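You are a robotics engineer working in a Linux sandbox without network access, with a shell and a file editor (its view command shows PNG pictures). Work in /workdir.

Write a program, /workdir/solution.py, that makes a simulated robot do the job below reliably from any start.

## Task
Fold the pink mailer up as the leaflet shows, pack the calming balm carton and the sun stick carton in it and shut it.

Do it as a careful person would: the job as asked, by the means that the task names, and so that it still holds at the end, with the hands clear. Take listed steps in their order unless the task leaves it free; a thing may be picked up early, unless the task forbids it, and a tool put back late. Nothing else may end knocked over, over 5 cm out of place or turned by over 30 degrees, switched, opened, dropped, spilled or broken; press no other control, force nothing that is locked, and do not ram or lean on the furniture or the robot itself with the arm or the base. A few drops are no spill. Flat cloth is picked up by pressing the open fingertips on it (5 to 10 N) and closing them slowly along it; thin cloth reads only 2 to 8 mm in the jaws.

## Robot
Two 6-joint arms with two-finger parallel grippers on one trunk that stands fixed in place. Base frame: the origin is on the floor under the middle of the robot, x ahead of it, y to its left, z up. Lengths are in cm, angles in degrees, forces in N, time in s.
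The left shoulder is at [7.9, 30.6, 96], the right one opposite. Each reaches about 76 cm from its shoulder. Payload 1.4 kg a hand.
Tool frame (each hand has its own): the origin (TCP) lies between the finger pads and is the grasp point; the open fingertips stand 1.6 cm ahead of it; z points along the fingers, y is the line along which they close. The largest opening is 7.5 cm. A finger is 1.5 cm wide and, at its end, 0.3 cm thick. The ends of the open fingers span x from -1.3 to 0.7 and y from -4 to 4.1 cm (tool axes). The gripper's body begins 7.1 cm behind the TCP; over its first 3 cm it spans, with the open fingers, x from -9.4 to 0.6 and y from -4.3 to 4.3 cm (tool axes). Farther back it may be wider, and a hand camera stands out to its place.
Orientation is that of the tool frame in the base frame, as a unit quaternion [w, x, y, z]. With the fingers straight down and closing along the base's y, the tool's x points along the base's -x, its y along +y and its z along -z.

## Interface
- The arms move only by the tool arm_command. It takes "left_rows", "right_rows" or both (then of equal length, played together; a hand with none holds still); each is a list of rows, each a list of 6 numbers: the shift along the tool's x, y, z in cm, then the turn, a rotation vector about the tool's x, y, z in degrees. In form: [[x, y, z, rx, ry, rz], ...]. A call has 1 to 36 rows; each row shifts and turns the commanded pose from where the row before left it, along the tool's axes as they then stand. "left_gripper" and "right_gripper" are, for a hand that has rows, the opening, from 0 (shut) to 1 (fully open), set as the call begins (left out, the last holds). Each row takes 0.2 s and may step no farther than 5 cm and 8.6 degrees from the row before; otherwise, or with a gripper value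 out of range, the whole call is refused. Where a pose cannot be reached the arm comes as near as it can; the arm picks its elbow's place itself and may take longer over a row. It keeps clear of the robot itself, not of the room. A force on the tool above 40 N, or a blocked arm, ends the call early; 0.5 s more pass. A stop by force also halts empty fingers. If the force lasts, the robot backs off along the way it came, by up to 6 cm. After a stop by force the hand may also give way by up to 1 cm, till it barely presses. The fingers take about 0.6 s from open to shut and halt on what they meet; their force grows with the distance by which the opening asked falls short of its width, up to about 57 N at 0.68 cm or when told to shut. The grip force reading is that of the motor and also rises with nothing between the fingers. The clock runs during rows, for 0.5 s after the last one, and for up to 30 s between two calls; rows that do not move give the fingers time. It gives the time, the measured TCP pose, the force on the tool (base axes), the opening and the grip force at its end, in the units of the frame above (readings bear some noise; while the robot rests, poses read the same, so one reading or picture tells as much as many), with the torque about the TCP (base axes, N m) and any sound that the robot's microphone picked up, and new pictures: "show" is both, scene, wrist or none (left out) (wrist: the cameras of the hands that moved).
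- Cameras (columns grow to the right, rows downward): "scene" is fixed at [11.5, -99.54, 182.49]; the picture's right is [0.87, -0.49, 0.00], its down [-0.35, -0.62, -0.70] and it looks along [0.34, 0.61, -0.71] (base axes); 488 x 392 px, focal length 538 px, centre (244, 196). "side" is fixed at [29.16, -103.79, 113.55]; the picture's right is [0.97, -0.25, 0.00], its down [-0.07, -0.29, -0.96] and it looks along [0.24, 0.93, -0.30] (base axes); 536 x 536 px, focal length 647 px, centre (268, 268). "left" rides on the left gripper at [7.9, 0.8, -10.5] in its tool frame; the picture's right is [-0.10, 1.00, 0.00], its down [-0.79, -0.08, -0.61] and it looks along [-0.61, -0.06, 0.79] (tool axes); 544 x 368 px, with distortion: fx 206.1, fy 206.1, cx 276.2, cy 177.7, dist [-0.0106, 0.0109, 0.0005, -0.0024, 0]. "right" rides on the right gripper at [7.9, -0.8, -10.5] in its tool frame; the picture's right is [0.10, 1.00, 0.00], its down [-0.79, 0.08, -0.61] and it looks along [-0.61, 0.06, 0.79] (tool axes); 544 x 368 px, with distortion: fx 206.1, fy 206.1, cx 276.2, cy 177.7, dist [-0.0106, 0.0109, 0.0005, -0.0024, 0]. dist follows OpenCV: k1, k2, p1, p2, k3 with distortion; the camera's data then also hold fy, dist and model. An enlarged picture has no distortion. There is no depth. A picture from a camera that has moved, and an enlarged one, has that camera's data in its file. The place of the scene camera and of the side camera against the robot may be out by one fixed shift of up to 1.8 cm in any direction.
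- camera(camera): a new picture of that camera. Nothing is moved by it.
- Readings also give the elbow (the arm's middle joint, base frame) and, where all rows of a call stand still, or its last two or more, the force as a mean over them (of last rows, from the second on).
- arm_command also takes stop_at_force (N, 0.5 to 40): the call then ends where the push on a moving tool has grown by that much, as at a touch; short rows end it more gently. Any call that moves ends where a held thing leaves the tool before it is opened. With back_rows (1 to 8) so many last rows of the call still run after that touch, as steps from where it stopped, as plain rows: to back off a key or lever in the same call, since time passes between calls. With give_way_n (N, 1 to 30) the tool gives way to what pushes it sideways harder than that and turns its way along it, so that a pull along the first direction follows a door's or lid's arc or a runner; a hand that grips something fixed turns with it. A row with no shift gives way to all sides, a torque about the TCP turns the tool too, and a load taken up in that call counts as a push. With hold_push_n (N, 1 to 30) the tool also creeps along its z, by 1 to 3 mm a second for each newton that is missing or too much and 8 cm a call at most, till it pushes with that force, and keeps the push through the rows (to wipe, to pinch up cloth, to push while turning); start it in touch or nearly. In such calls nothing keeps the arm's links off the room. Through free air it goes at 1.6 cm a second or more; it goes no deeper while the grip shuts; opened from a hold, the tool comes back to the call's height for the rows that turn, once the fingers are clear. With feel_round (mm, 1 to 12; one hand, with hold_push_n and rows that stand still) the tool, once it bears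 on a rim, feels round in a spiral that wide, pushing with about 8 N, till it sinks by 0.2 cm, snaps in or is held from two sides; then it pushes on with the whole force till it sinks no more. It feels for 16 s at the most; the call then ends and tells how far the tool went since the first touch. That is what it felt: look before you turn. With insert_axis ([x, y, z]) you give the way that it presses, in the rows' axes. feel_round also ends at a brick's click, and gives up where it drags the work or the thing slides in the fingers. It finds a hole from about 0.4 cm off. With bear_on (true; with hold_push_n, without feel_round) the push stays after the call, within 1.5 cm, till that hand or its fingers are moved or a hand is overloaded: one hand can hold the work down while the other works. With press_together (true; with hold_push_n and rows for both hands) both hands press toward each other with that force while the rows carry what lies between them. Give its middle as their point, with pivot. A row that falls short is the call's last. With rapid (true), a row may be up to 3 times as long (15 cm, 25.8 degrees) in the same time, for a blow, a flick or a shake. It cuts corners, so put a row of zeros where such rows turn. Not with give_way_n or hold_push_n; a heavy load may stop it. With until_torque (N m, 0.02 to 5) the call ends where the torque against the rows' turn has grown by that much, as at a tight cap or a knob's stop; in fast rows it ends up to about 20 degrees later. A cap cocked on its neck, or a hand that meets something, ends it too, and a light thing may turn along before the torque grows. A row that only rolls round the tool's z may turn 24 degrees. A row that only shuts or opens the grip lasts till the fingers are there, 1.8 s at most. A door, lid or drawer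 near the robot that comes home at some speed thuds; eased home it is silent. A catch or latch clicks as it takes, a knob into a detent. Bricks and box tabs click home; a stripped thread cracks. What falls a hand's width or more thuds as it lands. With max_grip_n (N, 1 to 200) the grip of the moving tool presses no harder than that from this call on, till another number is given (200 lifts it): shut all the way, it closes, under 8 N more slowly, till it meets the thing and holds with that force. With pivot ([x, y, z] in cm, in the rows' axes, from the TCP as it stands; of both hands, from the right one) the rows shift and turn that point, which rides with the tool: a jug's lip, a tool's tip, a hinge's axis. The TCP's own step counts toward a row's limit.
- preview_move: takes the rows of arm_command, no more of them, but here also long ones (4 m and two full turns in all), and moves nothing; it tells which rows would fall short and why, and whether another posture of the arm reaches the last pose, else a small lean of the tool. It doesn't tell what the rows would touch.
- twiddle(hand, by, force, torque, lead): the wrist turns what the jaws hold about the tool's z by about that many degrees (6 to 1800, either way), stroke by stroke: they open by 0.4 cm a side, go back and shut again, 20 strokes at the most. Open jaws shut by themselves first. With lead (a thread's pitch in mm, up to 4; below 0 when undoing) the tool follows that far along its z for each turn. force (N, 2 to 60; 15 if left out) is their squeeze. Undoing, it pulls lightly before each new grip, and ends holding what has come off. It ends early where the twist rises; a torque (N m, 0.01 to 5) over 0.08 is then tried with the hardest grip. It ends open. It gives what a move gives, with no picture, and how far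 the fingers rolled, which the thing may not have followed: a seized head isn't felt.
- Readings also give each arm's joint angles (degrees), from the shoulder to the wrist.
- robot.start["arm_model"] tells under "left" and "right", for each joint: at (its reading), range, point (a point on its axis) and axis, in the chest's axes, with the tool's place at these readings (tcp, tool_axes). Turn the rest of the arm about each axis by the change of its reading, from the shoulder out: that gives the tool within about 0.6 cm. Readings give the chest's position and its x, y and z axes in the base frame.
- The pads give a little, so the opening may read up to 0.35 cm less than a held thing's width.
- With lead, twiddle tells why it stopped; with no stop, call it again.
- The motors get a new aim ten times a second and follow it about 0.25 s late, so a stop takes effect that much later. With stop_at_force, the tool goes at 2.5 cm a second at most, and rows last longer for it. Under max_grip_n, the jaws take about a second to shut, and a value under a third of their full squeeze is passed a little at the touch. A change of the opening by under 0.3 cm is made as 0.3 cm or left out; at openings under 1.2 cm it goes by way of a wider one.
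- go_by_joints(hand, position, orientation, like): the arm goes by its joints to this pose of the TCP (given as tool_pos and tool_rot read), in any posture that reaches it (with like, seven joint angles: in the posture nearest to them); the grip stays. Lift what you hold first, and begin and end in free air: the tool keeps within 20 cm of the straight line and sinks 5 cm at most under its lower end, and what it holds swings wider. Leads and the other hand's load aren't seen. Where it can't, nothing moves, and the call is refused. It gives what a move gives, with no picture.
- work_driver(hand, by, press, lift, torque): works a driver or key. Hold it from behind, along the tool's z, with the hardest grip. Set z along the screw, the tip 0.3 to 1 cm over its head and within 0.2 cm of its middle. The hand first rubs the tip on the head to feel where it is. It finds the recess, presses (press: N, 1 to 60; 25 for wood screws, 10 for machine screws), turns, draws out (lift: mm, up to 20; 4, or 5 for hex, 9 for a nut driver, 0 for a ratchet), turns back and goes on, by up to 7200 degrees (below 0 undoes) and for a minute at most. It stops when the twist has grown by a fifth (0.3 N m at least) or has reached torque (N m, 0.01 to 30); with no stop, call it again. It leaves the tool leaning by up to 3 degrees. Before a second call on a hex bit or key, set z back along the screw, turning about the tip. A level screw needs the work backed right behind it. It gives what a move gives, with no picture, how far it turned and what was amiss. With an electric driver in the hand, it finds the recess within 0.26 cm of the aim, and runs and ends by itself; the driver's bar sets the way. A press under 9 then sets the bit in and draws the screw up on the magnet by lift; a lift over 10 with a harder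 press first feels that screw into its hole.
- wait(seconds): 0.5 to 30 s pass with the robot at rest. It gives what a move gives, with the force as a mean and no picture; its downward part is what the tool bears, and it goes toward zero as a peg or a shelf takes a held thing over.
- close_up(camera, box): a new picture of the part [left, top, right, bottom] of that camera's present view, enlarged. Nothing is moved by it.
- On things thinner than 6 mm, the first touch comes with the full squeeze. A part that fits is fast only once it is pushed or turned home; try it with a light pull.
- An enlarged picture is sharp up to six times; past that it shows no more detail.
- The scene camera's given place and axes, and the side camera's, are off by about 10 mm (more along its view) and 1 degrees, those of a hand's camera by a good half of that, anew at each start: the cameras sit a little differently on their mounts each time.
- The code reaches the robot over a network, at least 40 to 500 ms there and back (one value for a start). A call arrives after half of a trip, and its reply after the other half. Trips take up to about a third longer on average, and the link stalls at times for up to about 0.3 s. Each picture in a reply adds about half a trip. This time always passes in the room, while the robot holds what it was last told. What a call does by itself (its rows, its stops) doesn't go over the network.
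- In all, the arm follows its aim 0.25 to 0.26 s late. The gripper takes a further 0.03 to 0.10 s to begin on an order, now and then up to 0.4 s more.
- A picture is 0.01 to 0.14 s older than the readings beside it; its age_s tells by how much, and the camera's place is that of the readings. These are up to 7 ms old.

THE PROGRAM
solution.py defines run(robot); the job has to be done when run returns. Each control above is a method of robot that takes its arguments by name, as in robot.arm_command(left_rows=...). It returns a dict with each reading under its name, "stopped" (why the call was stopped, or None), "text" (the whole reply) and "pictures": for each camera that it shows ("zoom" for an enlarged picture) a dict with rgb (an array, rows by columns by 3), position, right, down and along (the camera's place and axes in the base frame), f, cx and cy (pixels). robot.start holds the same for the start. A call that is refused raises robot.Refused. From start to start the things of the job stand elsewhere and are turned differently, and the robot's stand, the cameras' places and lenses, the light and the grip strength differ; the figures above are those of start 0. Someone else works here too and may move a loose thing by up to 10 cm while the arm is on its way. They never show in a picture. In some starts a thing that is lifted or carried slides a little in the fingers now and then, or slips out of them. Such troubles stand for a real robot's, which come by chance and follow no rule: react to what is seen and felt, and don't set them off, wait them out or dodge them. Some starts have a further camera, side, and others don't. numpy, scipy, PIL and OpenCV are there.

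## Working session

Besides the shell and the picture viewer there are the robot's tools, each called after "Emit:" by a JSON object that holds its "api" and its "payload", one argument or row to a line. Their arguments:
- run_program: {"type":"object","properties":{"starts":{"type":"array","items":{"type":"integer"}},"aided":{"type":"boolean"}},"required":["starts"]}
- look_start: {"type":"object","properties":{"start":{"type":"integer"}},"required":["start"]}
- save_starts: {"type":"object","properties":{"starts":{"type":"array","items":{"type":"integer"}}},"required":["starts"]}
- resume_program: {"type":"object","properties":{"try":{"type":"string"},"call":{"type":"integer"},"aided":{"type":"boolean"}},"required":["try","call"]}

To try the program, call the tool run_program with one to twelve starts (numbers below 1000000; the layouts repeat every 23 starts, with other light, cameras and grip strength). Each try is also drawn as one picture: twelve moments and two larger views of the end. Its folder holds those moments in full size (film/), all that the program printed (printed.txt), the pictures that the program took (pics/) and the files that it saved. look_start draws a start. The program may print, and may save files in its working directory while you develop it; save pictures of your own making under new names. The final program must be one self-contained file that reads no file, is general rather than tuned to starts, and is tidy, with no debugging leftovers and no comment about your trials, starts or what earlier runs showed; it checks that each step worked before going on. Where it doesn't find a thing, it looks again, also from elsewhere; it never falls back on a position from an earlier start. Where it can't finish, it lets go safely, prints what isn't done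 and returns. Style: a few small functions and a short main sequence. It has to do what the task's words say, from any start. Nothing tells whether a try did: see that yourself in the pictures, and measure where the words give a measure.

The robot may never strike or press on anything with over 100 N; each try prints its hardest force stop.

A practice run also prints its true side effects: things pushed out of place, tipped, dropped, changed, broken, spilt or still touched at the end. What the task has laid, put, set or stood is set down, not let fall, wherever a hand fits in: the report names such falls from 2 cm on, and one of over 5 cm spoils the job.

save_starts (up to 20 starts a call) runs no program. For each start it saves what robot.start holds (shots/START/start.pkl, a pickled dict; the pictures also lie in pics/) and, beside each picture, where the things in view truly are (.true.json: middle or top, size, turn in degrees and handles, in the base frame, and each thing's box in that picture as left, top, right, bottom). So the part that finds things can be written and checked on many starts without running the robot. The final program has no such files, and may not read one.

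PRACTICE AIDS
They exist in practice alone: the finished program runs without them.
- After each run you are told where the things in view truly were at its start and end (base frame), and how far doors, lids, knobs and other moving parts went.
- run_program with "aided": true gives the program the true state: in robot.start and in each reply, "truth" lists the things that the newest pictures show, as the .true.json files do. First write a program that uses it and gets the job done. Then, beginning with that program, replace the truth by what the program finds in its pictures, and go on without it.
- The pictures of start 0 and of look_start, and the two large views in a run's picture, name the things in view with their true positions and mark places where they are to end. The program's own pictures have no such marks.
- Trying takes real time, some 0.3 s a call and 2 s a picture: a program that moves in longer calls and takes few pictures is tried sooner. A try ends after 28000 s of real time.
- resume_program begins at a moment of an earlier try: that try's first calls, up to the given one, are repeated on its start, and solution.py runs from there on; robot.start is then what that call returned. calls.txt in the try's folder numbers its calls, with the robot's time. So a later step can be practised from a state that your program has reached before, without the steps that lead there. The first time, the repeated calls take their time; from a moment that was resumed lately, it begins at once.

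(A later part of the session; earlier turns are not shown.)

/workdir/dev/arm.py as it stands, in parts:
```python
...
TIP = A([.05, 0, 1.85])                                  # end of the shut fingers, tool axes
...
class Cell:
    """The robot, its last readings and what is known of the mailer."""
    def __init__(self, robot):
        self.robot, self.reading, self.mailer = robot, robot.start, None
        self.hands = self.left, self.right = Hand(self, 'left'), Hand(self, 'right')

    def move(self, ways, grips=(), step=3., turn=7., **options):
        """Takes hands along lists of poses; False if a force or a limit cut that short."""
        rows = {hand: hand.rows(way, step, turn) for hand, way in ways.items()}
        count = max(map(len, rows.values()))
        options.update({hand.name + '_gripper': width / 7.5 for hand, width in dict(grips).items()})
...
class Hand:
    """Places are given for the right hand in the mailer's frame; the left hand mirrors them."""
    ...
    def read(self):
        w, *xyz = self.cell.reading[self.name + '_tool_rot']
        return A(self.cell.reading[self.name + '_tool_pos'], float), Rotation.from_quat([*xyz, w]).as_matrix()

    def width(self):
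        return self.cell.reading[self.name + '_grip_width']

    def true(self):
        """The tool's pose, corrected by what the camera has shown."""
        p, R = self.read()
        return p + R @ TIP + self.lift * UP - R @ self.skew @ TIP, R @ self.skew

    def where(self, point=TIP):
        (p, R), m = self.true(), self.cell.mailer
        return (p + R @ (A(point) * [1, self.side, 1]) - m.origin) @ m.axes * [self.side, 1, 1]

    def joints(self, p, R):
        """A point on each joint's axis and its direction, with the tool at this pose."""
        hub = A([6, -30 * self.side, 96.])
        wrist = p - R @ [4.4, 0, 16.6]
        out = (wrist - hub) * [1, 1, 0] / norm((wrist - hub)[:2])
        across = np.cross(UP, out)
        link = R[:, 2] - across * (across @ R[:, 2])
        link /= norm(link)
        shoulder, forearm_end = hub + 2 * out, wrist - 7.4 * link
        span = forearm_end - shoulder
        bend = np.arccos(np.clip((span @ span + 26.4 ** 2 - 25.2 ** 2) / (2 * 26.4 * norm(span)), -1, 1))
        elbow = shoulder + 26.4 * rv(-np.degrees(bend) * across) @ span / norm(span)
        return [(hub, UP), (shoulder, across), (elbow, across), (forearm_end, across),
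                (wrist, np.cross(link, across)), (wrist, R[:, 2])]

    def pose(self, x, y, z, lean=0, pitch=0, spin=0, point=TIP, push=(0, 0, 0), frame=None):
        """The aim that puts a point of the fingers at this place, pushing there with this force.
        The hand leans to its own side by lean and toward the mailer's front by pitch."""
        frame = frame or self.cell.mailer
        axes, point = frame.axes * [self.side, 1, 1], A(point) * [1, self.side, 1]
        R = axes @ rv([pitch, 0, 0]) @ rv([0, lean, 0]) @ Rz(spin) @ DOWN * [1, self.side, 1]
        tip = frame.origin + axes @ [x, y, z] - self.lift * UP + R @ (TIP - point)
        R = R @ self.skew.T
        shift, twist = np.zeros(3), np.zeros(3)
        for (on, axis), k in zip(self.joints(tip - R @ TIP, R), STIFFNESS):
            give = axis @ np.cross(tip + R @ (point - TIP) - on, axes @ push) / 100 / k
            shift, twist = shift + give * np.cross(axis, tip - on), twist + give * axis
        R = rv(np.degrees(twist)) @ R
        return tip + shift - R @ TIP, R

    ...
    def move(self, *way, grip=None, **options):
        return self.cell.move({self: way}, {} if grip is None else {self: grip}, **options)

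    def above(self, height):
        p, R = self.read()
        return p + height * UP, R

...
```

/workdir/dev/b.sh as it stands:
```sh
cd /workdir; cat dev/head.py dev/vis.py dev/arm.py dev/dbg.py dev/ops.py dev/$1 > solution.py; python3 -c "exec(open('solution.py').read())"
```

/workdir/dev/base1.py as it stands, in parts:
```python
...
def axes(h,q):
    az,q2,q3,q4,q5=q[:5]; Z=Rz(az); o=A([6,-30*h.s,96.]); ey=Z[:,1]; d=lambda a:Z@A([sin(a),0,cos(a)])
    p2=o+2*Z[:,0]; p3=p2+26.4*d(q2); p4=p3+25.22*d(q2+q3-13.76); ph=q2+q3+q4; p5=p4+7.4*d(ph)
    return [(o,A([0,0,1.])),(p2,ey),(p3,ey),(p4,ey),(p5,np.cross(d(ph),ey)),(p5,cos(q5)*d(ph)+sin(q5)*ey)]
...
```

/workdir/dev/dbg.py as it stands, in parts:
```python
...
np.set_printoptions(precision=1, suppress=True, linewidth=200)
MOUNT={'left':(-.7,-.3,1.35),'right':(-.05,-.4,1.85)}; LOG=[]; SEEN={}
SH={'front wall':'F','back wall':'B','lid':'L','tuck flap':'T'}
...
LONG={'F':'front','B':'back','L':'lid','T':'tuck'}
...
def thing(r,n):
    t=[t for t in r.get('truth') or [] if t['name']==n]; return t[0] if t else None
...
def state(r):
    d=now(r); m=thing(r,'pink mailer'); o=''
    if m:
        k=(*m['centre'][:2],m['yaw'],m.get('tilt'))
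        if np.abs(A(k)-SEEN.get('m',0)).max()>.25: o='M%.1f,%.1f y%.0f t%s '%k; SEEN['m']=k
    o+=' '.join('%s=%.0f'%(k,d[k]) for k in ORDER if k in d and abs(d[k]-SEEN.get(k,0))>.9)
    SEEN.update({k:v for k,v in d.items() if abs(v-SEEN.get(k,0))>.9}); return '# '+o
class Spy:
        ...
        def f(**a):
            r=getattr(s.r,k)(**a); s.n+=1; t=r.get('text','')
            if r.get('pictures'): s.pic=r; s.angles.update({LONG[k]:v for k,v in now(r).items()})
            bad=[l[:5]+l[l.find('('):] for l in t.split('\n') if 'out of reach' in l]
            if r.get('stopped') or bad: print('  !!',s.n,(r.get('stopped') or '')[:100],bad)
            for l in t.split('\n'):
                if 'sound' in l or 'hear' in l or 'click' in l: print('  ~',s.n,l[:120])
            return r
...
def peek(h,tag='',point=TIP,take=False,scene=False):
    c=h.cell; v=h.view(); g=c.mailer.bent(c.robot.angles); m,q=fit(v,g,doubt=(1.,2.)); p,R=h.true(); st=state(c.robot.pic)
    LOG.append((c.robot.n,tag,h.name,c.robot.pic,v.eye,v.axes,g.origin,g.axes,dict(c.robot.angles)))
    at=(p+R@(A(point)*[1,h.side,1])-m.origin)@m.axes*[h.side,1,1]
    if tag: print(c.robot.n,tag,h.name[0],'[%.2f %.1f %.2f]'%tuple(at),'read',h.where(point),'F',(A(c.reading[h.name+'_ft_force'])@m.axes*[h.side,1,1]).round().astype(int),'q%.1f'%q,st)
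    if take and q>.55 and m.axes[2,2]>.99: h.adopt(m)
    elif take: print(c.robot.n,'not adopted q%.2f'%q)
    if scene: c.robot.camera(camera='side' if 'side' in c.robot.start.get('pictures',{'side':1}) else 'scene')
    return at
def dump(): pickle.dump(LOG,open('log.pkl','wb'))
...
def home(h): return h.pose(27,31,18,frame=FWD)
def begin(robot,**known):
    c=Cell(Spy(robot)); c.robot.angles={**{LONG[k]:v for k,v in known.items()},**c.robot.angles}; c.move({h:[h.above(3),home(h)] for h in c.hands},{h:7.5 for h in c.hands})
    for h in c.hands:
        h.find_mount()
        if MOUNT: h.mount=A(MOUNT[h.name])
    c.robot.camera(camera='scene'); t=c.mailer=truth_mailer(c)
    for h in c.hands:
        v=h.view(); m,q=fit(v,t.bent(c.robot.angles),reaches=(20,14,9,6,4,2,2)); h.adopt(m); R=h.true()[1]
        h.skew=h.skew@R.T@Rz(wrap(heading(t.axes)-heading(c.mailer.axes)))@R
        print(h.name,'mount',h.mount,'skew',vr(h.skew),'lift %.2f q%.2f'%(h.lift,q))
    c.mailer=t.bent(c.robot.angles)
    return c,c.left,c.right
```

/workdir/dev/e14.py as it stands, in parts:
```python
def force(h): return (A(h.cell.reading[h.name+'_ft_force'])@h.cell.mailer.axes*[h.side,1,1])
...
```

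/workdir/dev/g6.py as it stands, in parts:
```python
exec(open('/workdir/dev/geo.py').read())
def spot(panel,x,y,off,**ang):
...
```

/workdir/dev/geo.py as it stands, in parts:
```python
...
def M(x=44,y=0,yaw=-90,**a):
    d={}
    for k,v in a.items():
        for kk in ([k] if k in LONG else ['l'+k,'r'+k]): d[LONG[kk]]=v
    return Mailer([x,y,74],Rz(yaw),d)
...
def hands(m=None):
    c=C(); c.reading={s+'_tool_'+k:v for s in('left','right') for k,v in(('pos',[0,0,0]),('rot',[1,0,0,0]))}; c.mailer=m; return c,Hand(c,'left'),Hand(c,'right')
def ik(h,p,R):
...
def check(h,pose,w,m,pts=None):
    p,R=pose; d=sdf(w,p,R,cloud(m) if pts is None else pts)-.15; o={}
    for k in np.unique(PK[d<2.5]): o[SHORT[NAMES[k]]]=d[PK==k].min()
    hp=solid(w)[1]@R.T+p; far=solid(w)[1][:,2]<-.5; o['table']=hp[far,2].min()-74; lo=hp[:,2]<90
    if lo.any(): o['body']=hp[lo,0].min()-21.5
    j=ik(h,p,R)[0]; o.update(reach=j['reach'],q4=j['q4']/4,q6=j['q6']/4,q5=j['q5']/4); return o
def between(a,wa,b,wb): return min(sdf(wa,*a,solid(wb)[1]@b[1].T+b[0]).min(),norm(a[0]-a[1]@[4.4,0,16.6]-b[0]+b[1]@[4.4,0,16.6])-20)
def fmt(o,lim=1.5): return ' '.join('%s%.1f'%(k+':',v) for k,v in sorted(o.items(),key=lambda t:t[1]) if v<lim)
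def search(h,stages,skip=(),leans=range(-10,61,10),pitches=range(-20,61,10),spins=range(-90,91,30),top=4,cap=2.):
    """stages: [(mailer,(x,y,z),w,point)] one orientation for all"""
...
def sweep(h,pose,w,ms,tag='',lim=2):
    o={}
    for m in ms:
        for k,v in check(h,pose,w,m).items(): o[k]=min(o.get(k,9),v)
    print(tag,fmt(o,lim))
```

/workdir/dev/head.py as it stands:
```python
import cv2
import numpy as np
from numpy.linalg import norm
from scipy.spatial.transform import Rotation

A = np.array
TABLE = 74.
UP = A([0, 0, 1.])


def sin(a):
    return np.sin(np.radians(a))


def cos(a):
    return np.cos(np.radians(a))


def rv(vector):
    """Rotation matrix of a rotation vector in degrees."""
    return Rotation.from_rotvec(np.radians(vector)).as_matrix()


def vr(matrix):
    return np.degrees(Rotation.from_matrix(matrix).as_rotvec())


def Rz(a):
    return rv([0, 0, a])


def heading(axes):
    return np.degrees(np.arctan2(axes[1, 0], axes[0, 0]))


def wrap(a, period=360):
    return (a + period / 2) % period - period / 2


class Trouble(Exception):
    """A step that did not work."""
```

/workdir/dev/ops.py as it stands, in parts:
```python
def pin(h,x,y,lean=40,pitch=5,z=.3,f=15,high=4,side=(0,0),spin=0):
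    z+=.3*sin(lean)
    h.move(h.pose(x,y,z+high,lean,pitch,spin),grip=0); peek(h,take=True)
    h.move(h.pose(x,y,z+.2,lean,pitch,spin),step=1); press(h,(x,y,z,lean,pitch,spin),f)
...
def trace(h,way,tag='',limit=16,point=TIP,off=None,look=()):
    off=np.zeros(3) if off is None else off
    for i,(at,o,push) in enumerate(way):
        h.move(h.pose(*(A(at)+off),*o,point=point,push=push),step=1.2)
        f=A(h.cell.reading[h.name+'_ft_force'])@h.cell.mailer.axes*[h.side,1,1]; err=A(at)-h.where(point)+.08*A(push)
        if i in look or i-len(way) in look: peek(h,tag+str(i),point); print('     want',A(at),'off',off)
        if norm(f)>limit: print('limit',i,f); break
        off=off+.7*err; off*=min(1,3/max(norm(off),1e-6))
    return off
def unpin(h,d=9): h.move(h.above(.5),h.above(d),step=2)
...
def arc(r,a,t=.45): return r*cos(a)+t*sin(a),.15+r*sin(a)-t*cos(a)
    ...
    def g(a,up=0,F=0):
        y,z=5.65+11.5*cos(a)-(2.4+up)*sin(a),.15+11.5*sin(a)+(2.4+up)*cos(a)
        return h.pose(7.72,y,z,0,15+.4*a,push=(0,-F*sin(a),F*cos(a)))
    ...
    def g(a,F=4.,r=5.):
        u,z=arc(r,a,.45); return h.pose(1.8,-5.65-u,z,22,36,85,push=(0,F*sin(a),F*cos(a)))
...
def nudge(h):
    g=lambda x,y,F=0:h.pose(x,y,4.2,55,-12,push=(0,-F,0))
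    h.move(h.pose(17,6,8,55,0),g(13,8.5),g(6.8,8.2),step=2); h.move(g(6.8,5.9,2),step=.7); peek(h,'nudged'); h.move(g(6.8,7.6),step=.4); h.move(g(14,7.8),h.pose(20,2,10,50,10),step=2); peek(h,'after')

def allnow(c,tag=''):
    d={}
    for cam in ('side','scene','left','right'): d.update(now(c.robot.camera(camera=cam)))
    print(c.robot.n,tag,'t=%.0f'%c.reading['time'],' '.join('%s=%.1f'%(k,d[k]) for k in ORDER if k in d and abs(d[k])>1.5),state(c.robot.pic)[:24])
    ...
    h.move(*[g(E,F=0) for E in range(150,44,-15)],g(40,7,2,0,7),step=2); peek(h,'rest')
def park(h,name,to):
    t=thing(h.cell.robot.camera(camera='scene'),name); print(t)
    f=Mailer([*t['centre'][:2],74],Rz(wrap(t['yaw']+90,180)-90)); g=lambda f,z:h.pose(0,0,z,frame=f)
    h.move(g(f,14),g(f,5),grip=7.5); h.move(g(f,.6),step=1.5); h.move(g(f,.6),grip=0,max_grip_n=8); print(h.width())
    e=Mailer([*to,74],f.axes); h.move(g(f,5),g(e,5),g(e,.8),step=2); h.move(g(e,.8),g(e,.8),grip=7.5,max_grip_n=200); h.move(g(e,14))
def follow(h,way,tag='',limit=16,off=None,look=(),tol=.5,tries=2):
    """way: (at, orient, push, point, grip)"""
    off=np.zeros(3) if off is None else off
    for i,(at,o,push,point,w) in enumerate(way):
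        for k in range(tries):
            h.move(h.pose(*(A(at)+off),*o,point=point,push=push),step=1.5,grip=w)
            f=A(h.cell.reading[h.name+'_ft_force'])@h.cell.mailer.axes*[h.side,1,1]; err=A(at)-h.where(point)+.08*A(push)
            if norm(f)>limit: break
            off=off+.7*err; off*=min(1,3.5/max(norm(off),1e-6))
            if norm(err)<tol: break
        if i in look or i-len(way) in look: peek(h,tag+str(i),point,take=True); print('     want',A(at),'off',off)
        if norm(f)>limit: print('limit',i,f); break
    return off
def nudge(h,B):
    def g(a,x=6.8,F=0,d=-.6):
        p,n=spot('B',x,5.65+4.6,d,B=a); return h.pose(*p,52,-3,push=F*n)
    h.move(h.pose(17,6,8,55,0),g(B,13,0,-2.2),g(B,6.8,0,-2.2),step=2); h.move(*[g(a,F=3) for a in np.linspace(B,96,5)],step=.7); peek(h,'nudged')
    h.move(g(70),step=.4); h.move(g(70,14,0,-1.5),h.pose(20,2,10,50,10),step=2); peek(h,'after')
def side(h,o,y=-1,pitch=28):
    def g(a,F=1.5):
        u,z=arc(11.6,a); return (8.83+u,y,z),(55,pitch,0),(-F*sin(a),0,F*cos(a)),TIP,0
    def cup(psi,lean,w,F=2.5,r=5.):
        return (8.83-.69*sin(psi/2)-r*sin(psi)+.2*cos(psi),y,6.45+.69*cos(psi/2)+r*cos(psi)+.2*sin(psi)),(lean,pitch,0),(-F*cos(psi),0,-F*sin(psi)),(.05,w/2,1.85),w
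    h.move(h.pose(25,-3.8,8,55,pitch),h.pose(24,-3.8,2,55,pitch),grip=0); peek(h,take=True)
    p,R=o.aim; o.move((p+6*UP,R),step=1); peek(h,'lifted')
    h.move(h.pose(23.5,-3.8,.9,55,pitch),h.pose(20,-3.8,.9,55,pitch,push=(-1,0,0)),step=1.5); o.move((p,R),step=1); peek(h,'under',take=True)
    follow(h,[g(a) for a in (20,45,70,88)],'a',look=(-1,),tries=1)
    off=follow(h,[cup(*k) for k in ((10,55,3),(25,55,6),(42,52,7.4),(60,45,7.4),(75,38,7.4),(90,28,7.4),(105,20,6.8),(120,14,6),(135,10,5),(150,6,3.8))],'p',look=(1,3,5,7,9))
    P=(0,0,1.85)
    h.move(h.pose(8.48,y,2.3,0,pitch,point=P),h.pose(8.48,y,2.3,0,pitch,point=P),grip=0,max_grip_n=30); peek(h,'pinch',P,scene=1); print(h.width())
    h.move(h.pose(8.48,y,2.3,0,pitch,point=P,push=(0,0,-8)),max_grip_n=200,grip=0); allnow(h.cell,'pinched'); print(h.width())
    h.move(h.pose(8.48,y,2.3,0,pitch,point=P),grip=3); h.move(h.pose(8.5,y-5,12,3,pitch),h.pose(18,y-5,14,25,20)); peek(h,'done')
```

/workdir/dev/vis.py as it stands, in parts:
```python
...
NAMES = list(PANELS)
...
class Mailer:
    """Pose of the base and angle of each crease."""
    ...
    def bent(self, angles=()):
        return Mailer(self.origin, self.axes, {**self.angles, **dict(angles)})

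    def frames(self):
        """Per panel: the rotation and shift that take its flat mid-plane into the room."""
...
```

```bash
cd /workdir && python3 - <<'E'
s=open('/workdir/dev/arm.py').read()
s=s.replace("""        self.hands = self.left, self.right = Hand(self, 'left'), Hand(self, 'right')
""","""        self.hands = self.left, self.right = Hand(self, 'left'), Hand(self, 'right')
        self.quarter = 0                                 # turn from the mailer's axes to the working axes

    def frame(self):
        return Mailer(self.mailer.origin, self.mailer.axes @ Rz(self.quarter))
""")
s=s.replace("(p, R), m = self.true(), self.cell.mailer\n        return (p + R @ (A(point)","(p, R), m = self.true(), self.cell.frame()\n        return (p + R @ (A(point)").replace("frame = frame or self.cell.mailer","frame = frame or self.cell.frame()")
s=s.replace("    def joints(self","""    def force(self):
        return A(self.cell.reading[self.name + '_ft_force']) @ self.cell.frame().axes * [self.side, 1, 1]

    def joints(self""")
open('/workdir/dev/arm.py','w').write(s)
s=open('/workdir/dev/dbg.py').read()
s=s.replace("-m.origin)@m.axes*[h.side,1,1]","-m.origin)@m.axes@Rz(c.quarter)*[h.side,1,1]").replace("(A(c.reading[h.name+'_ft_force'])@m.axes*[h.side,1,1]).round()","h.force().round()").replace("MOUNT={'left':(-.7,-.3,1.35),'right':(-.05,-.4,1.85)}","MOUNT={}")
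s=s.replace("    c.mailer=t.bent(c.robot.angles)\n","    c.mailer=t.bent(c.robot.angles); c.quarter=90*round(wrap(-90-heading(t.axes))/90)\n")
open('/workdir/dev/dbg.py','w').write(s)
s=open('/workdir/dev/ops.py').read()
s=s.replace("f=A(h.cell.reading[h.name+'_ft_force'])@h.cell.mailer.axes*[h.side,1,1]","f=h.force()")
s+='''
def peel2(h,hinge,edge,y,name,push,lead,lean=9,end=64):
    T=(.05,-3.75,1.85); g=lambda x,z,F=(0,0,0):h.pose(x,y,z,lean,0,0,T,F); x0=edge+.8; L=edge-hinge
    h.move(g(x0,8),g(x0,1.5),grip=7.5); peek(h,'',T,True)
    h.move(g(x0,.5),g(x0,-.1,(0,0,-3)),g(edge,-.1,(-2,0,-3)),g(edge,-.1,(-push-1,0,-2)),step=.6); b=peek(h,'',T); f=h.force()
    out=[]
    for a0,a1 in ((0,32),(40,end)):
        h.move(*[g(hinge+L*cos(a),L*sin(a),(-push*cos(a)-lead*sin(a),0,-push*sin(a)+lead*cos(a))) for a in range(a0,a1+1,8)],step=1); p=peek(h,'',T); out.append('%.1f,%.1f:%d'%(p[0]-hinge,p[2],h.cell.robot.angles[LONG[name]]))
    h.move(g(hinge+L*cos(end)+1,L+2),g(x0,L+2),step=2); peek(h,'',T); rest=h.cell.robot.angles[LONG[name]]
    print(name,push,'at %.2f %.2f'%(b[0]-edge,b[2]),f.round(),out,'rest %.0f'%rest); return rest
def wall_way(y,angles,r=5.5):
    def w(a):
        u,z=arc(r,a,.3); F=np.interp(a,(20,90,135,150),(1,3.5,5,12))
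        return (5.65+u,y,z),(np.interp(a,(90,150),(55,35)),0,0),(-F*sin(a),0,F*cos(a)),TIP,0
    return [w(a) for a in angles]
def wall_back_off(h,y):
    h.move(*[h.pose(5.65+arc(5,a)[0],y,arc(5,a)[1],np.interp(a,(90,150),(55,35))) for a in range(150,69,-10)],h.pose(15,y,8,55),step=1.2)
'''
open('/workdir/dev/ops.py','w').write(s)
E
cat > dev/e23.py <<'E'
def run(robot):
    c,L,R=begin(robot)
    park(R,'sun stick carton',(30,-48)); park(L,'calming balm carton',(30,48)); c.move({x:[home(x)] for x in c.hands}); print('resume',c.robot.n)
    pin(R,2.5,0,38,0,f=24)
    for push,lead in ((8,3),(11,4),(14,5)):
        if peel2(L,5.65,11.85,-3,'F',push,lead)>14: break
    L.move(L.pose(14,-2.5,7,55),L.pose(13.3,-2.5,1.2,55),grip=0); peek(L,take=True)
    L.move(L.pose(13,-2.5,.5,55),L.pose(11,-2.5,.55,55,push=(-1.5,0,0)),step=1.2); peek(L,'under')
    follow(L,wall_way(-2.5,(20,40,60,80,100,118,133,143,151,158)),'f',26,look=(3,6,-3,-2,-1),tries=3); wall_back_off(L,-2.5); peek(L,'rest')
    unpin(R); R.move(R.pose(30,0,12,9)); L.move(L.pose(12,0,14,40),L.pose(-15,0,12,35)); print('resume',c.robot.n)
    pin(L,-19,0,38,0,f=24)
    for push,lead in ((8,3),(11,4),(14,5)):
        if peel2(R,22.91,28.55,0,'T',push,lead)>14: break
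    unpin(L); allnow(c)
    dump()
E
sh dev/b.sh e23.py
```

```text
(no output)
```

Emit:
{"api": "run_program", "payload": {
  "starts": [9],
  "aided": true
}}

```text
start 9: the program ran to its end; ended at 154 s after 108 calls; force stops 0; side effects: none; picture: runs/046_start9/film.png
truly, at the start (base frame, cm): pink mailer middle [45.9, 5.0, 74.1], turned -170.0 degrees; calming balm carton middle [26.7, 29.9, 74.9], turned -114.0 degrees; pink mailer inside top [46.0, 4.6, 74.3], turned -170.0 degrees; sun stick carton middle [32.4, -22.4, 74.9], turned -153.0 degrees; pink mailer right lid wing middle [39.0, -13.9, 74.1], turned to 0.0 degrees (shut 90.0, open 0.0); pink mailer right back ear middle [36.6, -5.4, 74.1], turned to 0.0 degrees (shut 90.0, open 0.0); pink mailer right front ear middle [33.6, 11.7, 74.1], turned to -0.0 degrees (shut 90.0, open 0.0); pink mailer right wall top middle [30.7, 2.4, 74.1], turned to 0.0 degrees (shut 90.0, open 0.0); pink mailer right inner wall middle [27.3, 1.8, 74.1], turned to 0.0 degrees (shut 90.0, open 0.0); pink mailer right outer wall middle [34.1, 3.0, 74.1], turned to -0.0 degrees (shut 90.0, open 0.0); pink mailer lid middle [48.9, -12.2, 74.1], turned to -0.0 degrees (shut 90.0, open 0.0); pink mailer back wall middle [47.4, -3.7, 74.1], turned to -0.0 degrees (shut 90.0, open 0.0); pink mailer front wall middle [44.4, 13.7, 74.1], turned to 0.0 degrees (shut 90.0, open 0.0); pink mailer tuck flap middle [50.3, -20.3, 74.1], turned to -0.0 degrees (shut 90.0, open 0.0); pink mailer left lid wing middle [58.8, -10.5, 74.1], turned to 0.0 degrees (shut 90.0, open 0.0); pink mailer left front ear middle [55.3, 15.5, 74.1], turned to -0.0 degrees (shut 90.0, open 0.0)
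truly, at the end (base frame, cm): pink mailer middle [46.0, 5.0, 74.2], turned -170.0 degrees; calming balm carton middle [31.0, 22.9, 74.9], turned -113.0 degrees; pink mailer inside top [46.0, 4.6, 74.3], turned -170.0 degrees; sun stick carton middle [29.5, -47.8, 74.9], turned -153.0 degrees; pink mailer lid middle [49.0, -12.2, 74.1], turned to 0.0 degrees (shut 90.0, open 0.0); pink mailer tuck flap middle [50.4, -19.8, 75.8], turned to 35.5 degrees (shut 90.0, open 0.0); pink mailer back wall middle [47.5, -3.7, 74.2], turned to -0.0 degrees (shut 90.0, open 0.0); pink mailer right lid wing middle [39.1, -14.0, 74.2], turned to 0.0 degrees (shut 90.0, open 0.0); pink mailer left lid wing middle [58.9, -10.5, 74.2], turned to 0.0 degrees (shut 90.0, open 0.0); pink mailer right back ear middle [36.7, -5.5, 74.2], turned to 0.0 degrees (shut 90.0, open 0.0); pink mailer left back ear middle [58.3, -1.6, 74.2], turned to 0.0 degrees (shut 90.0, open 0.0); pink mailer right outer wall middle [34.2, 2.9, 74.2], turned to 0.0 degrees (shut 90.0, open 0.0); pink mailer left outer wall middle [57.8, 7.1, 74.2], turned to 0.0 degrees (shut 90.0, open 0.0); pink mailer front wall middle [45.0, 10.3, 77.3], turned to 94.1 degrees (shut 90.0, open 0.0); pink mailer right wall top middle [30.7, 2.3, 74.2], turned to -0.0 degrees (shut 90.0, open 0.0); pink mailer left wall top middle [61.2, 7.7, 74.2], turned to -0.0 degrees (shut 90.0, open 0.0)
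truly, parts that move: pink mailer right lid wing turns from 90 (shut) to 0 (open) degrees: 0 at the start, 0 to 0 on the way, 0 at the end; pink mailer right back ear turns from 90 (shut) to 0 (open) degrees: 0 at the start, 0 to 0 on the way, 0 at the end; pink mailer right front ear turns from 90 (shut) to 0 (open) degrees: -0 at the start, -78.9 to -0 on the way, -42.7 at the end; pink mailer right wall top turns from 90 (shut) to 0 (open) degrees: 0 at the start, 0 to 0 on the way, -0 at the end; pink mailer right inner wall turns from 90 (shut) to 0 (open) degrees: 0 at the start, 0 to 0 on the way, -0 at the end; pink mailer right outer wall turns from 90 (shut) to 0 (open) degrees: -0 at the start, -0 to -0 on the way, 0 at the end; pink mailer lid turns from 90 (shut) to 0 (open) degrees: -0 at the start, -0 to -0 on the way, 0 at the end; pink mailer back wall turns from 90 (shut) to 0 (open) degrees: -0 at the start, -0 to -0 on the way, -0 at the end
left mount [-0.1  0.   0.1] skew [ 1.1 -2.4 -2.7] lift 0.22 q0.87
right mount [-0.1 -0.7 -0.7] skew [ 2.4 -1.  -0.8] lift 0.31 q0.83
{'name': 'sun stick carton', 'centre': [32.4, -22.4, 74.9], 'size': [3.6, 7.5, 1.9], 'yaw': -153.0, 'tilt': 0, 'foot_top_z': [74.0, 75.9]}
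3.55
{'name': 'calming balm carton', 'centre': [26.7, 29.9, 74.9], 'size': [4.2, 9.0, 1.9], 'yaw': -114.0, 'tilt': 0, 'foot_top_z': [74.0, 75.9]}
0.0
resume 21
press 18 21
F 8 at -0.05 -0.18 [9. 0. 4.] ['6.0,1.6:15', '-0.1,4.5:11'] rest 11
F 11 at -0.37 -0.03 [13. -2.  4.] ['5.1,1.9:30', '1.5,4.1:75'] rest 36
51 under l [10.84 -2.3 0.99] read [10.7 -2.2  0.8] F [ 1  2 -1] q0.6 # 
57 f3 l [6.91 -2.3 5.40] read [ 6.8 -2.5  5.5] F [ 3  2 -2] q0.8 # F=78
     want [ 6.9 -2.5  5.5] off [-0.4 -0.2  0.4]
61 f6 l [1.98 -2.4 4.25] read [ 2.  -2.6  4. ] F [ 4 -1  1] q0.9 # F=134
     want [ 2.1 -2.5  4.4] off [-0.7  0.1  0.6]
65 f7 l [1.23 -2.4 3.41] read [ 1.2 -2.5  3.4] F [9 0 8] q0.8 # F=146 lFE=-24 rFE=-24
     want [ 1.4 -2.5  3.7] off [-1.5  0.1 -0.4]
68 f8 l [0.55 -2.5 2.18] read [ 0.6 -2.4  2.1] F [11 -2 12] q0.8 # F=161 lFE=-76 rFE=-76
     want [ 1.  -2.5  3.1] off [-1.9 -0.  -0.8]
72 f9 l [0.47 -2.4 2.05] read [ 0.5 -2.5  2. ] F [15 -3 22] q0.8 # F=162 lFE=-79 rFE=-79
     want [ 0.7 -2.5  2.5] off [-2.2 -0.1 -1.4]
limit 9 [15.3 -3.3 22.2]
74 rest l [15.65 -3.2 7.41] read [15.1 -2.6  7.6] F [ 0  0 -1] q0.8 # F=94 lFE=-43 rFE=-43
  !! 76  ['right(row 9: joint 4 at its end (1 is at the shoulder); short by 1.0 cm and 1.0 degrees)']
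resume 77
press 17 23
T 8 at -0.08 -0.10 [ 9. -1.  2.] ['5.3,1.6:18', '4.8,2.8:31'] rest 11
T 11 at -0.35 -0.04 [11.  1.  2.] ['4.5,1.9:32', '1.4,3.2:72'] rest 36
  !! 104  ['left (row 11: the arm is stretched; short by 1.8 cm and 0.0 degrees)']
108  t=153 F=94.1 T=35.5 #
```

```bash
cd /workdir
sed -i 's/c.mailer=m; return c/c.mailer=m; c.quarter=0; c.frame=lambda:Mailer(c.mailer.origin,c.mailer.axes@Rz(c.quarter)); return c/' dev/geo.py
cat > dev/g7.py <<'E'
exec(open('/workdir/dev/geo.py').read())
c,L,R=hands(M()); Z=(0,0,0)
st=dict(F=85,B=90,L=-28,T=36,FE=-43,BE=-43)
for lean in (35,47):
  for x,y,yaw in ((43,9,-180),(43,5,-180),(43,3,-135),(43,0,-90),(41,0,-90)):
    m=M(x,y,yaw,**st); sweep(R,R.pose(2.5,-5.65,4.3,lean,0,90,point=Z,frame=m),.3,[m],('hold',lean,x,y,yaw))
box=dict(F=90,B=90,FE=90,BE=90,O=90,W=90,I=90)
print('wing')
for L0 in (-28,):
  for o in ((58,0,90),(58,0,-90),(50,0,90),(50,0,-90),(50,10,90),(50,10,-90),(45,0,-90)):
    worst={}
    for G,w in ((0,3),(45,3.5),(90,5),(135,3.5),(172,.9)):
        m=M(42,0,-90,**box,L=L0,T=36,rG=G); t,s=m.frames(); k=NAMES.index('right wing'); p=((t[k]@[7.72+4.2,18,-.3]+s[k])-m.origin)@m.axes
        pose=R.pose(*p,o[0],o[1]+L0,o[2],point=(.05,np.sign(o[2])*w/2,1.85),frame=m)
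        for kk,v in check(R,pose,w,m).items(): worst[kk]=min(worst.get(kk,9),v)
    print(L0,o,fmt(worst,2))
print('tuck')
for lean in (35,45,55):
  for spin in (90,-90):
    worst={}
    for T in (36,60,90,112):
        m=M(42,0,-90,**box,L=-25,T=T,G=90); t,s=m.frames(); k=NAMES.index('tuck'); p=((t[k]@[5.5,26,0]+s[k])-m.origin)@m.axes
        for kk,v in check(R,R.pose(*p,lean,T-25,spin,point=Z,frame=m),.3,m).items(): worst[kk]=min(worst.get(kk,9),v)
    print(lean,spin,fmt(worst,2))
E
python3 dev/g7.py
```

```text
('hold', 35, 43, 9, -180) F:-0.7
('hold', 35, 43, 5, -180) F:-0.7
('hold', 35, 43, 3, -135) F:-0.7
('hold', 35, 43, 0, -90) F:-0.7
('hold', 35, 41, 0, -90) F:-0.7
('hold', 47, 43, 9, -180) F:-0.7 rFE:1.9
('hold', 47, 43, 5, -180) F:-0.7 rFE:1.9
('hold', 47, 43, 3, -135) F:-0.7 rFE:1.9
('hold', 47, 43, 0, -90) F:-0.7 rFE:1.9
('hold', 47, 41, 0, -90) F:-0.7 rFE:1.9
wing<string>:17: RuntimeWarning: divide by zero encountered in divide
Traceback (most recent call last):
  File "/workdir/dev/g7.py", line 15, in <module>
    for kk,v in check(R,pose,w,m).items(): worst[kk]=min(worst.get(kk,9),v)
                ~~~~~^^^^^^^^^^^^
  File "<string>", line 38, in check
  File "<string>", line 17, in sdf
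  File "<string>", line 14, in solid
  File "numpy/random/_generator.pyx", line 864, in numpy.random._generator.Generator.choice
ValueError: a must be a positive integer unless no samples are taken
```

```bash
cd /workdir && sed -i 's/for G,w in/for GG,w in/; s/rG=G)/rG=GG)/' dev/g7.py && python3 dev/g7.py | tail -15
```

```text
wing
-28 (58, 0, 90) q4:-4.2 reach:-2.2 T:-1.3 rG:-0.3 L:-0.3
-28 (58, 0, -90) q4:-1.0 rG:-0.3 L:-0.3 reach:1.2 T:1.6
-28 (50, 0, 90) q4:-4.4 reach:-3.4 T:-1.3 rG:-0.5 L:-0.3
-28 (50, 0, -90) q4:-3.5 rG:-0.3 L:-0.3 reach:0.1 T:0.7
-28 (50, 10, 90) q4:-2.4 rG:-1.0 L:-1.0 T:-1.0 reach:-0.1
-28 (50, 10, -90) rG:-0.8 L:-0.8 T:0.5
-28 (45, 0, -90) q4:-4.8 reach:-0.6 rG:-0.3 L:-0.3 T:0.3
tuck
35 90 rG:-0.8 T:-0.0 q4:0.3 L:1.0
35 -90 rG:-0.8 T:-0.0 q4:0.8 L:1.0
45 90 rG:-0.9 T:-0.0 q4:0.0 L:1.1
45 -90 rG:-0.7 T:-0.0 L:1.1 q4:1.5
55 90 rG:-0.8 T:-0.0 q4:0.1 L:1.2
55 -90 rG:-0.7 T:-0.0 L:0.8
```

```bash
cd /workdir && cat >> dev/geo.py <<'E'
def spot(panel,x,y,off,**ang):
    t,s=Mailer([0,0,0],np.eye(3),{LONG[k]:v for k,v in ang.items()}).frames(); k=NAMES.index(LONG[panel])
    return t[k]@[x,y,off]+s[k],t[k][:,2]
E
cat > dev/g8.py <<'E'
exec(open('/workdir/dev/geo.py').read())
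c,L,R=hands(M(43)); Z=(0,0,0)
st=dict(F=90,B=88,L=-28,T=36)
hp=L.pose(2.5,-5.65,4.3,47,0,90,point=Z)
def ear(end,E,o,r=3.6,u=2.,up=0,Em=None):
    n='FE' if end<0 else 'BE'; p,d=spot('r'+n,8.48+r,end*(5.65+u),-.6,**{'r'+n:E,'F':90,'B':88})
    P=R.pose(p[0],p[1],p[2]+up,*o); a={'BE':-43,'FE':-43} if end>0 else {'BE':85,'FE':-43}; a['r'+n]=E if Em is None else Em
    sweep(R,P,0,[M(43,**st,**a)],(n,E,o,r,up,'h%.0f'%between(P,0,hp,.3)),1.2)
for up in (0,4,8): ear(1,-70,(50,0,0),6.5,2,up,-43)
for E,o in ((-30,(50,0,0)),(0,(50,5,-5)),(30,(48,25,-25)),(60,(45,45,-50)),(90,(45,45,-50)),(130,(45,45,-50)),(160,(45,45,-50)),(160,(35,40,-60))): ear(1,E,o)
for up in (0,4,8): ear(-1,-78,(45,15,-30),7,2,up,-43)
for up in (0,4,8): ear(-1,-78,(40,20,-60),7,2,up,-43)
for E in (-40,0,60,120,160): ear(-1,E,(50,10,-30))
box=dict(F=90,B=90,FE=90,BE=90,O=90,W=90,I=90)
for lean,spin in ((45,90),(55,90),(45,-90),(55,-90)):
    worst={}
    for Lk,T in ((-25,36),(-25,70),(-25,112),(0,80)):
        m=M(43,0,-90,**box,L=Lk,T=T); p,_=spot('T',5.7,26,0,B=90,L=Lk,T=T)
        P=R.pose(*p,lean,T+Lk,spin,point=Z,frame=m)
        for kk,v in check(R,P,.3,m).items(): worst[kk]=min(worst.get(kk,9),v)
    print('tuck',lean,spin,fmt(worst,2))
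for L0 in (-10,0,10):
  for o in ((58,0,-90),(50,0,-90)):
    worst={}
    for GG,w in ((0,3),(45,3.5),(90,5),(135,3.5),(172,.9)):
        m=M(43,0,-90,**box,L=L0,T=57,rG=GG); p,_=spot('rG',7.72+4.2,18,-.3,B=90,L=L0,rG=GG)
        for kk,v in check(R,R.pose(*p,o[0],L0,o[2],point=(.05,-w/2,1.85)),w,m).items(): worst[kk]=min(worst.get(kk,9),v)
    print('wing',L0,o,fmt(worst,2))
E
python3 dev/g8.py
```

```text
('BE', -70, (50, 0, 0), 6.5, 0, 'h5') reach:0.7
('BE', -70, (50, 0, 0), 6.5, 4, 'h5') reach:0.7
('BE', -70, (50, 0, 0), 6.5, 8, 'h5') reach:0.2 rG:1.1
('BE', -30, (50, 0, 0), 3.6, 0, 'h5') rBE:-0.7
('BE', 0, (50, 5, -5), 3.6, 0, 'h5') rBE:-0.5
('BE', 30, (48, 25, -25), 3.6, 0, 'h5') rBE:-0.3
('BE', 60, (45, 45, -50), 3.6, 0, 'h5') rBE:-0.0
('BE', 90, (45, 45, -50), 3.6, 0, 'h5') rBE:0.2
('BE', 130, (45, 45, -50), 3.6, 0, 'h5') rBE:0.4
('BE', 160, (45, 45, -50), 3.6, 0, 'h5') rBE:0.3 B:0.6 rFE:0.6 rG:1.2
('BE', 160, (35, 40, -60), 3.6, 0, 'h5') rBE:0.2 B:0.9
('FE', -78, (45, 15, -30), 7, 0, 'h5') body:-3.4 rFE:0.5
('FE', -78, (45, 15, -30), 7, 4, 'h5') body:-3.4
('FE', -78, (45, 15, -30), 7, 8, 'h5') 
('FE', -78, (40, 20, -60), 7, 0, 'h5') body:-2.5
('FE', -78, (40, 20, -60), 7, 4, 'h5') 
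('FE', -78, (40, 20, -60), 7, 8, 'h5') 
('FE', -40, (50, 10, -30), 3.6, 0, 'h5') rFE:-0.7
('FE', 0, (50, 10, -30), 3.6, 0, 'h5') rFE:-0.6
('FE', 60, (50, 10, -30), 3.6, 0, 'h5') rFE:0.3
('FE', 120, (50, 10, -30), 3.6, 0, 'h5') rFE:0.0 rBE:0.7
('FE', 160, (50, 10, -30), 3.6, 0, 'h5') rFE:-0.0 F:0.3 rBE:0.7
tuck 45 90 T:-0.0 q4:0.4 L:1.1
tuck 55 90 T:-0.0 q4:0.5 L:1.2
tuck 45 -90 T:-0.0 rG:0.6 L:1.0 q4:1.9
tuck 55 -90 rG:-0.3 T:-0.0 L:0.8
wing -10 (58, 0, -90) rG:-0.3 L:-0.3 T:1.6 q6:1.9
wing -10 (50, 0, -90) rG:-0.3 L:-0.3 T:0.7
wing 0 (58, 0, -90) rG:-0.3 L:-0.3 T:1.6 q6:1.9
wing 0 (50, 0, -90) rG:-0.3 L:-0.3 T:0.7
wing 10 (58, 0, -90) rG:-0.3 L:-0.3 T:1.6 q6:2.0
wing 10 (50, 0, -90) rG:-0.3 L:-0.3 T:0.7
```

```bash
cd /workdir && python3 - <<'E'
s=open('/workdir/dev/ops.py').read()
# drop obsolete prototypes
import re
def cut(s,name):
    a=s.index('def %s('%name); m=re.search(r'^def ',s[a+4:],re.M); return s[:a]+(s[a+4+m.start():] if m else '')
open('/workdir/dev/ops_old.py','w').write(s)
for n in 'trace peel wing lift_lid front_wall back_wall nudge hold_pose hold_front ear park wall_way wall_back_off drag'.split(): s=cut(s,n)
s+='''
def park(h,name,to):
    g=lambda f,z:h.pose(0,0,z,frame=f)
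    for cam,z in (('scene',14),(h.name,7),(h.name,4)):
        t=thing(h.cell.robot.camera(camera=cam),name); f=Mailer([*t['centre'][:2],74],Rz(wrap(t['yaw']+90,180)-90)); h.move(g(f,z),grip=7.5)
    h.move(g(f,.6),step=1.5); h.move(g(f,.6),grip=0,max_grip_n=8); print(h.width())
    e=Mailer([*to,74],Rz(-90)); h.move(g(f,5),g(e,5),g(e,.8),step=2); h.move(g(e,.8),g(e,.8),grip=7.5,max_grip_n=200); h.move(g(e,14))
def wall_pose(a,y,r):
    u,z=arc(r,a,.3); return (5.65+u,y,z),(np.interp(a,(90,150),(55,38)),8,0)
def wall_way(y,angles,r=5.5):
    F=lambda a:np.interp(a,(20,90,135,150),(1,3.5,5,12))
    return [(*wall_pose(a,y,r),(-F(a)*sin(a),0,F(a)*cos(a)),TIP,0) for a in angles]
def wall_back_off(h,y,top):
    h.move(*[h.pose(*wall_pose(a,y,5)[0],*wall_pose(a,y,5)[1]) for a in range(top,59,-10)],h.pose(18,y,5,55,8),step=1.2)
def under(h,edge,y):
    h.move(h.pose(edge+2,y,7,55),h.pose(edge+1.4,y,1.2,55),grip=0); peek(h,take=True)
    h.move(h.pose(edge+1,y,.5,55),h.pose(edge-1.2,y,.6,55,push=(-1.5,0,0)),step=1.2); peek(h,'under')
def front(h,o):
    pin(o,2.5,0,38,0,f=22)
    for push in (11,13):
        if peel2(h,5.65,11.85,-3,'F',push,4,end=56)>14: break
    under(h,11.85,-2.5); follow(h,wall_way(-2.5,(20,40,60,80,100,118,133)),'f',14,look=(-1,)); wall_back_off(h,-2.5,120); peek(h,'rest'); unpin(o)
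def back(h,o):
    h.move(h.pose(30,0,12,9)); o.move(o.pose(12,0,14,40),o.pose(-15,0,12,42,5)); pin(o,-19,0,42,5,f=22)
    for push in (11,13):
        if peel2(h,22.91,28.55,0,'T',push,4,end=48)>14: break
    o.move(o.above(.5),o.pose(-15,0,12,42,5),o.pose(1,1,12,20)); pin(o,2.3,1.5,20,0,f=22,high=8)
    under(h,28.55,-1); h.move(*[h.pose(x,-2.5,z,55,8) for x,z in ((26,4),(22,8),(17,9.5))],step=1.5); peek(h,'l1',scene=1)
    h.move(*[h.pose(x,-2.5,z,55,8,push=(-2,0,1.5)) for x,z in ((12.5,8),(9,5.2))],step=1.5); peek(h,'l2',scene=1)
    follow(h,wall_way(-2.5,(68,84,100,112,123,133,143,150,156,160),5.7),'b',23,look=(2,4,6,-3,-2,-1),tries=3); print(state(h.cell.robot.camera(camera='scene')))
    wall_back_off(h,-2.5,150); peek(h,'rest'); o.move(o.above(.5),o.pose(3,1,10,20),o.pose(14,0,16,25),step=2)
def hold_pose(h,z=0,y=0,F=0,m=None): return h.pose(2.5,-5.65-y,4.3+z,47,0,90,point=(0,0,0),push=(0,0,-F),frame=m or h.cell.mailer)
def grip_front(h,F):
    dy=4.3/np.tan(np.radians(F))
    h.move(h.pose(9,-7,17,47,0,90,frame=h.cell.mailer),hold_pose(h,5,dy),grip=6); peek(h,take=True)
    h.move(hold_pose(h,0,dy),step=1.5); h.move(*[hold_pose(h,0,.5*dy)]*3,grip=0); print('grip',h.width())
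def bear(h):
    h.move(hold_pose(h),step=1.5); peek(h,take=True); p,R=h.aim; h.move((p+hold_pose(h,F=7)[0]-hold_pose(h)[0],R)); peek(h,'held',(0,0,0),take=True)
def turn_to_front(h,x=42):
    c=h.cell; m=c.mailer; a=heading(m.axes); d=wrap(-90-a); ms=[Mailer(m.origin+t*(A([x,0,74])-m.origin),Rz(a+t*d),m.angles) for t in np.linspace(0,1,7)]
    h.move(*[hold_pose(h,1.5,m=k) for k in ms],step=1.5,turn=4); c.mailer=ms[-1]; c.quarter=0
def ear(h,end,W=90,E0=0):
    n='FE' if end<0 else 'BE'
    def g(E,r=3.6,u=2.,F=2.,up=0):
        o=(50,10,-30) if end<0 else [np.interp(E,(0,60,110,160),k) for k in ((50,45,45,36),(0,45,45,40),(0,-50,-50,-58))]
        p,d=spot('r'+n,8.48+r,end*(5.65+u),-.6,**{'r'+n:E,n[0]:W}); return h.pose(p[0],p[1],max(p[2],1.6)+up,*o,push=F*d)
    r=6.3 if end>0 else 4.8; h.move(h.pose(19,end*8,10,50,5),g(-60,r+2,2,0,4),grip=0); peek(h,take=True); h.move(g(-72,r,2,0),step=1.5)
    h.move(*[g(E) for E in range(-45,91,15)],step=1.5); peek(h,'e90')
    h.move(*[g(E) for E in range(105,166,12)],step=1.5); peek(h,'e160')
    h.move(*[g(E,F=0) for E in range(150,59,-15)],g(60,7,2,0,7),step=2); peek(h,'rest')
'''
s=s.replace("p+6*UP","p+5.5*UP")
open('/workdir/dev/ops.py','w').write(s)
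E
grep -n "^def " dev/ops.py | cut -c1-60 | tr '\n' ';'
cat > dev/e24.py <<'E'
def run(robot):
    c,L,R=begin(robot)
    park(R,'sun stick carton',(30,-48)); park(L,'calming balm carton',(30,48)); c.move({x:[home(x)] for x in c.hands})
    front(L,R); print('resume',c.robot.n); back(R,L); allnow(c); print('resume',c.robot.n)
    L.move(L.pose(34,-8,18,25)); R.move(R.pose(22,-8,14,45,15),R.pose(14,-15,24,20,20,30),R.pose(0,-14,22,10,30,30))
    grip_front(R,c.robot.angles['front']); turn_to_front(R); bear(R); print('resume',c.robot.n)
    L.move(L.pose(22,0,14,45,10)); ear(L,1,88); ear(L,-1); nudge(L,c.robot.angles['back']); allnow(c); print('resume',c.robot.n)
    side(L,R); allnow(c)
    dump()
E
sh dev/b.sh e24.py
```

```text
1:def pin(h,x,y,lean=40,pitch=5,z=.3,f=15,high=4,side=(0,0),;5:def press(h,at,f):;11:def unpin(h,d=9): h.move(h.above(.5),h.above(d),step=2);12:def arc(r,a,t=.45): return r*cos(a)+t*sin(a),.15+r*sin(a);13:def allnow(c,tag=''):;17:def spot(panel,x,y,off,**ang):;20:def follow(h,way,tag='',limit=16,off=None,look=(),tol=.5,;33:def nudge(h,B):;38:def side(h,o,y=-1,pitch=28):;53:def peel2(h,hinge,edge,y,name,push,lead,lean=9,end=64):;63:def park(h,name,to):;69:def wall_pose(a,y,r):;71:def wall_way(y,angles,r=5.5):;74:def wall_back_off(h,y,top):;76:def under(h,edge,y):;79:def front(h,o):;84:def back(h,o):;93:def hold_pose(h,z=0,y=0,F=0,m=None): return h.pose(2.5,-5;94:def grip_front(h,F):;98:def bear(h):;100:def turn_to_front(h,x=42):;103:def ear(h,end,W=90,E0=0):;
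```

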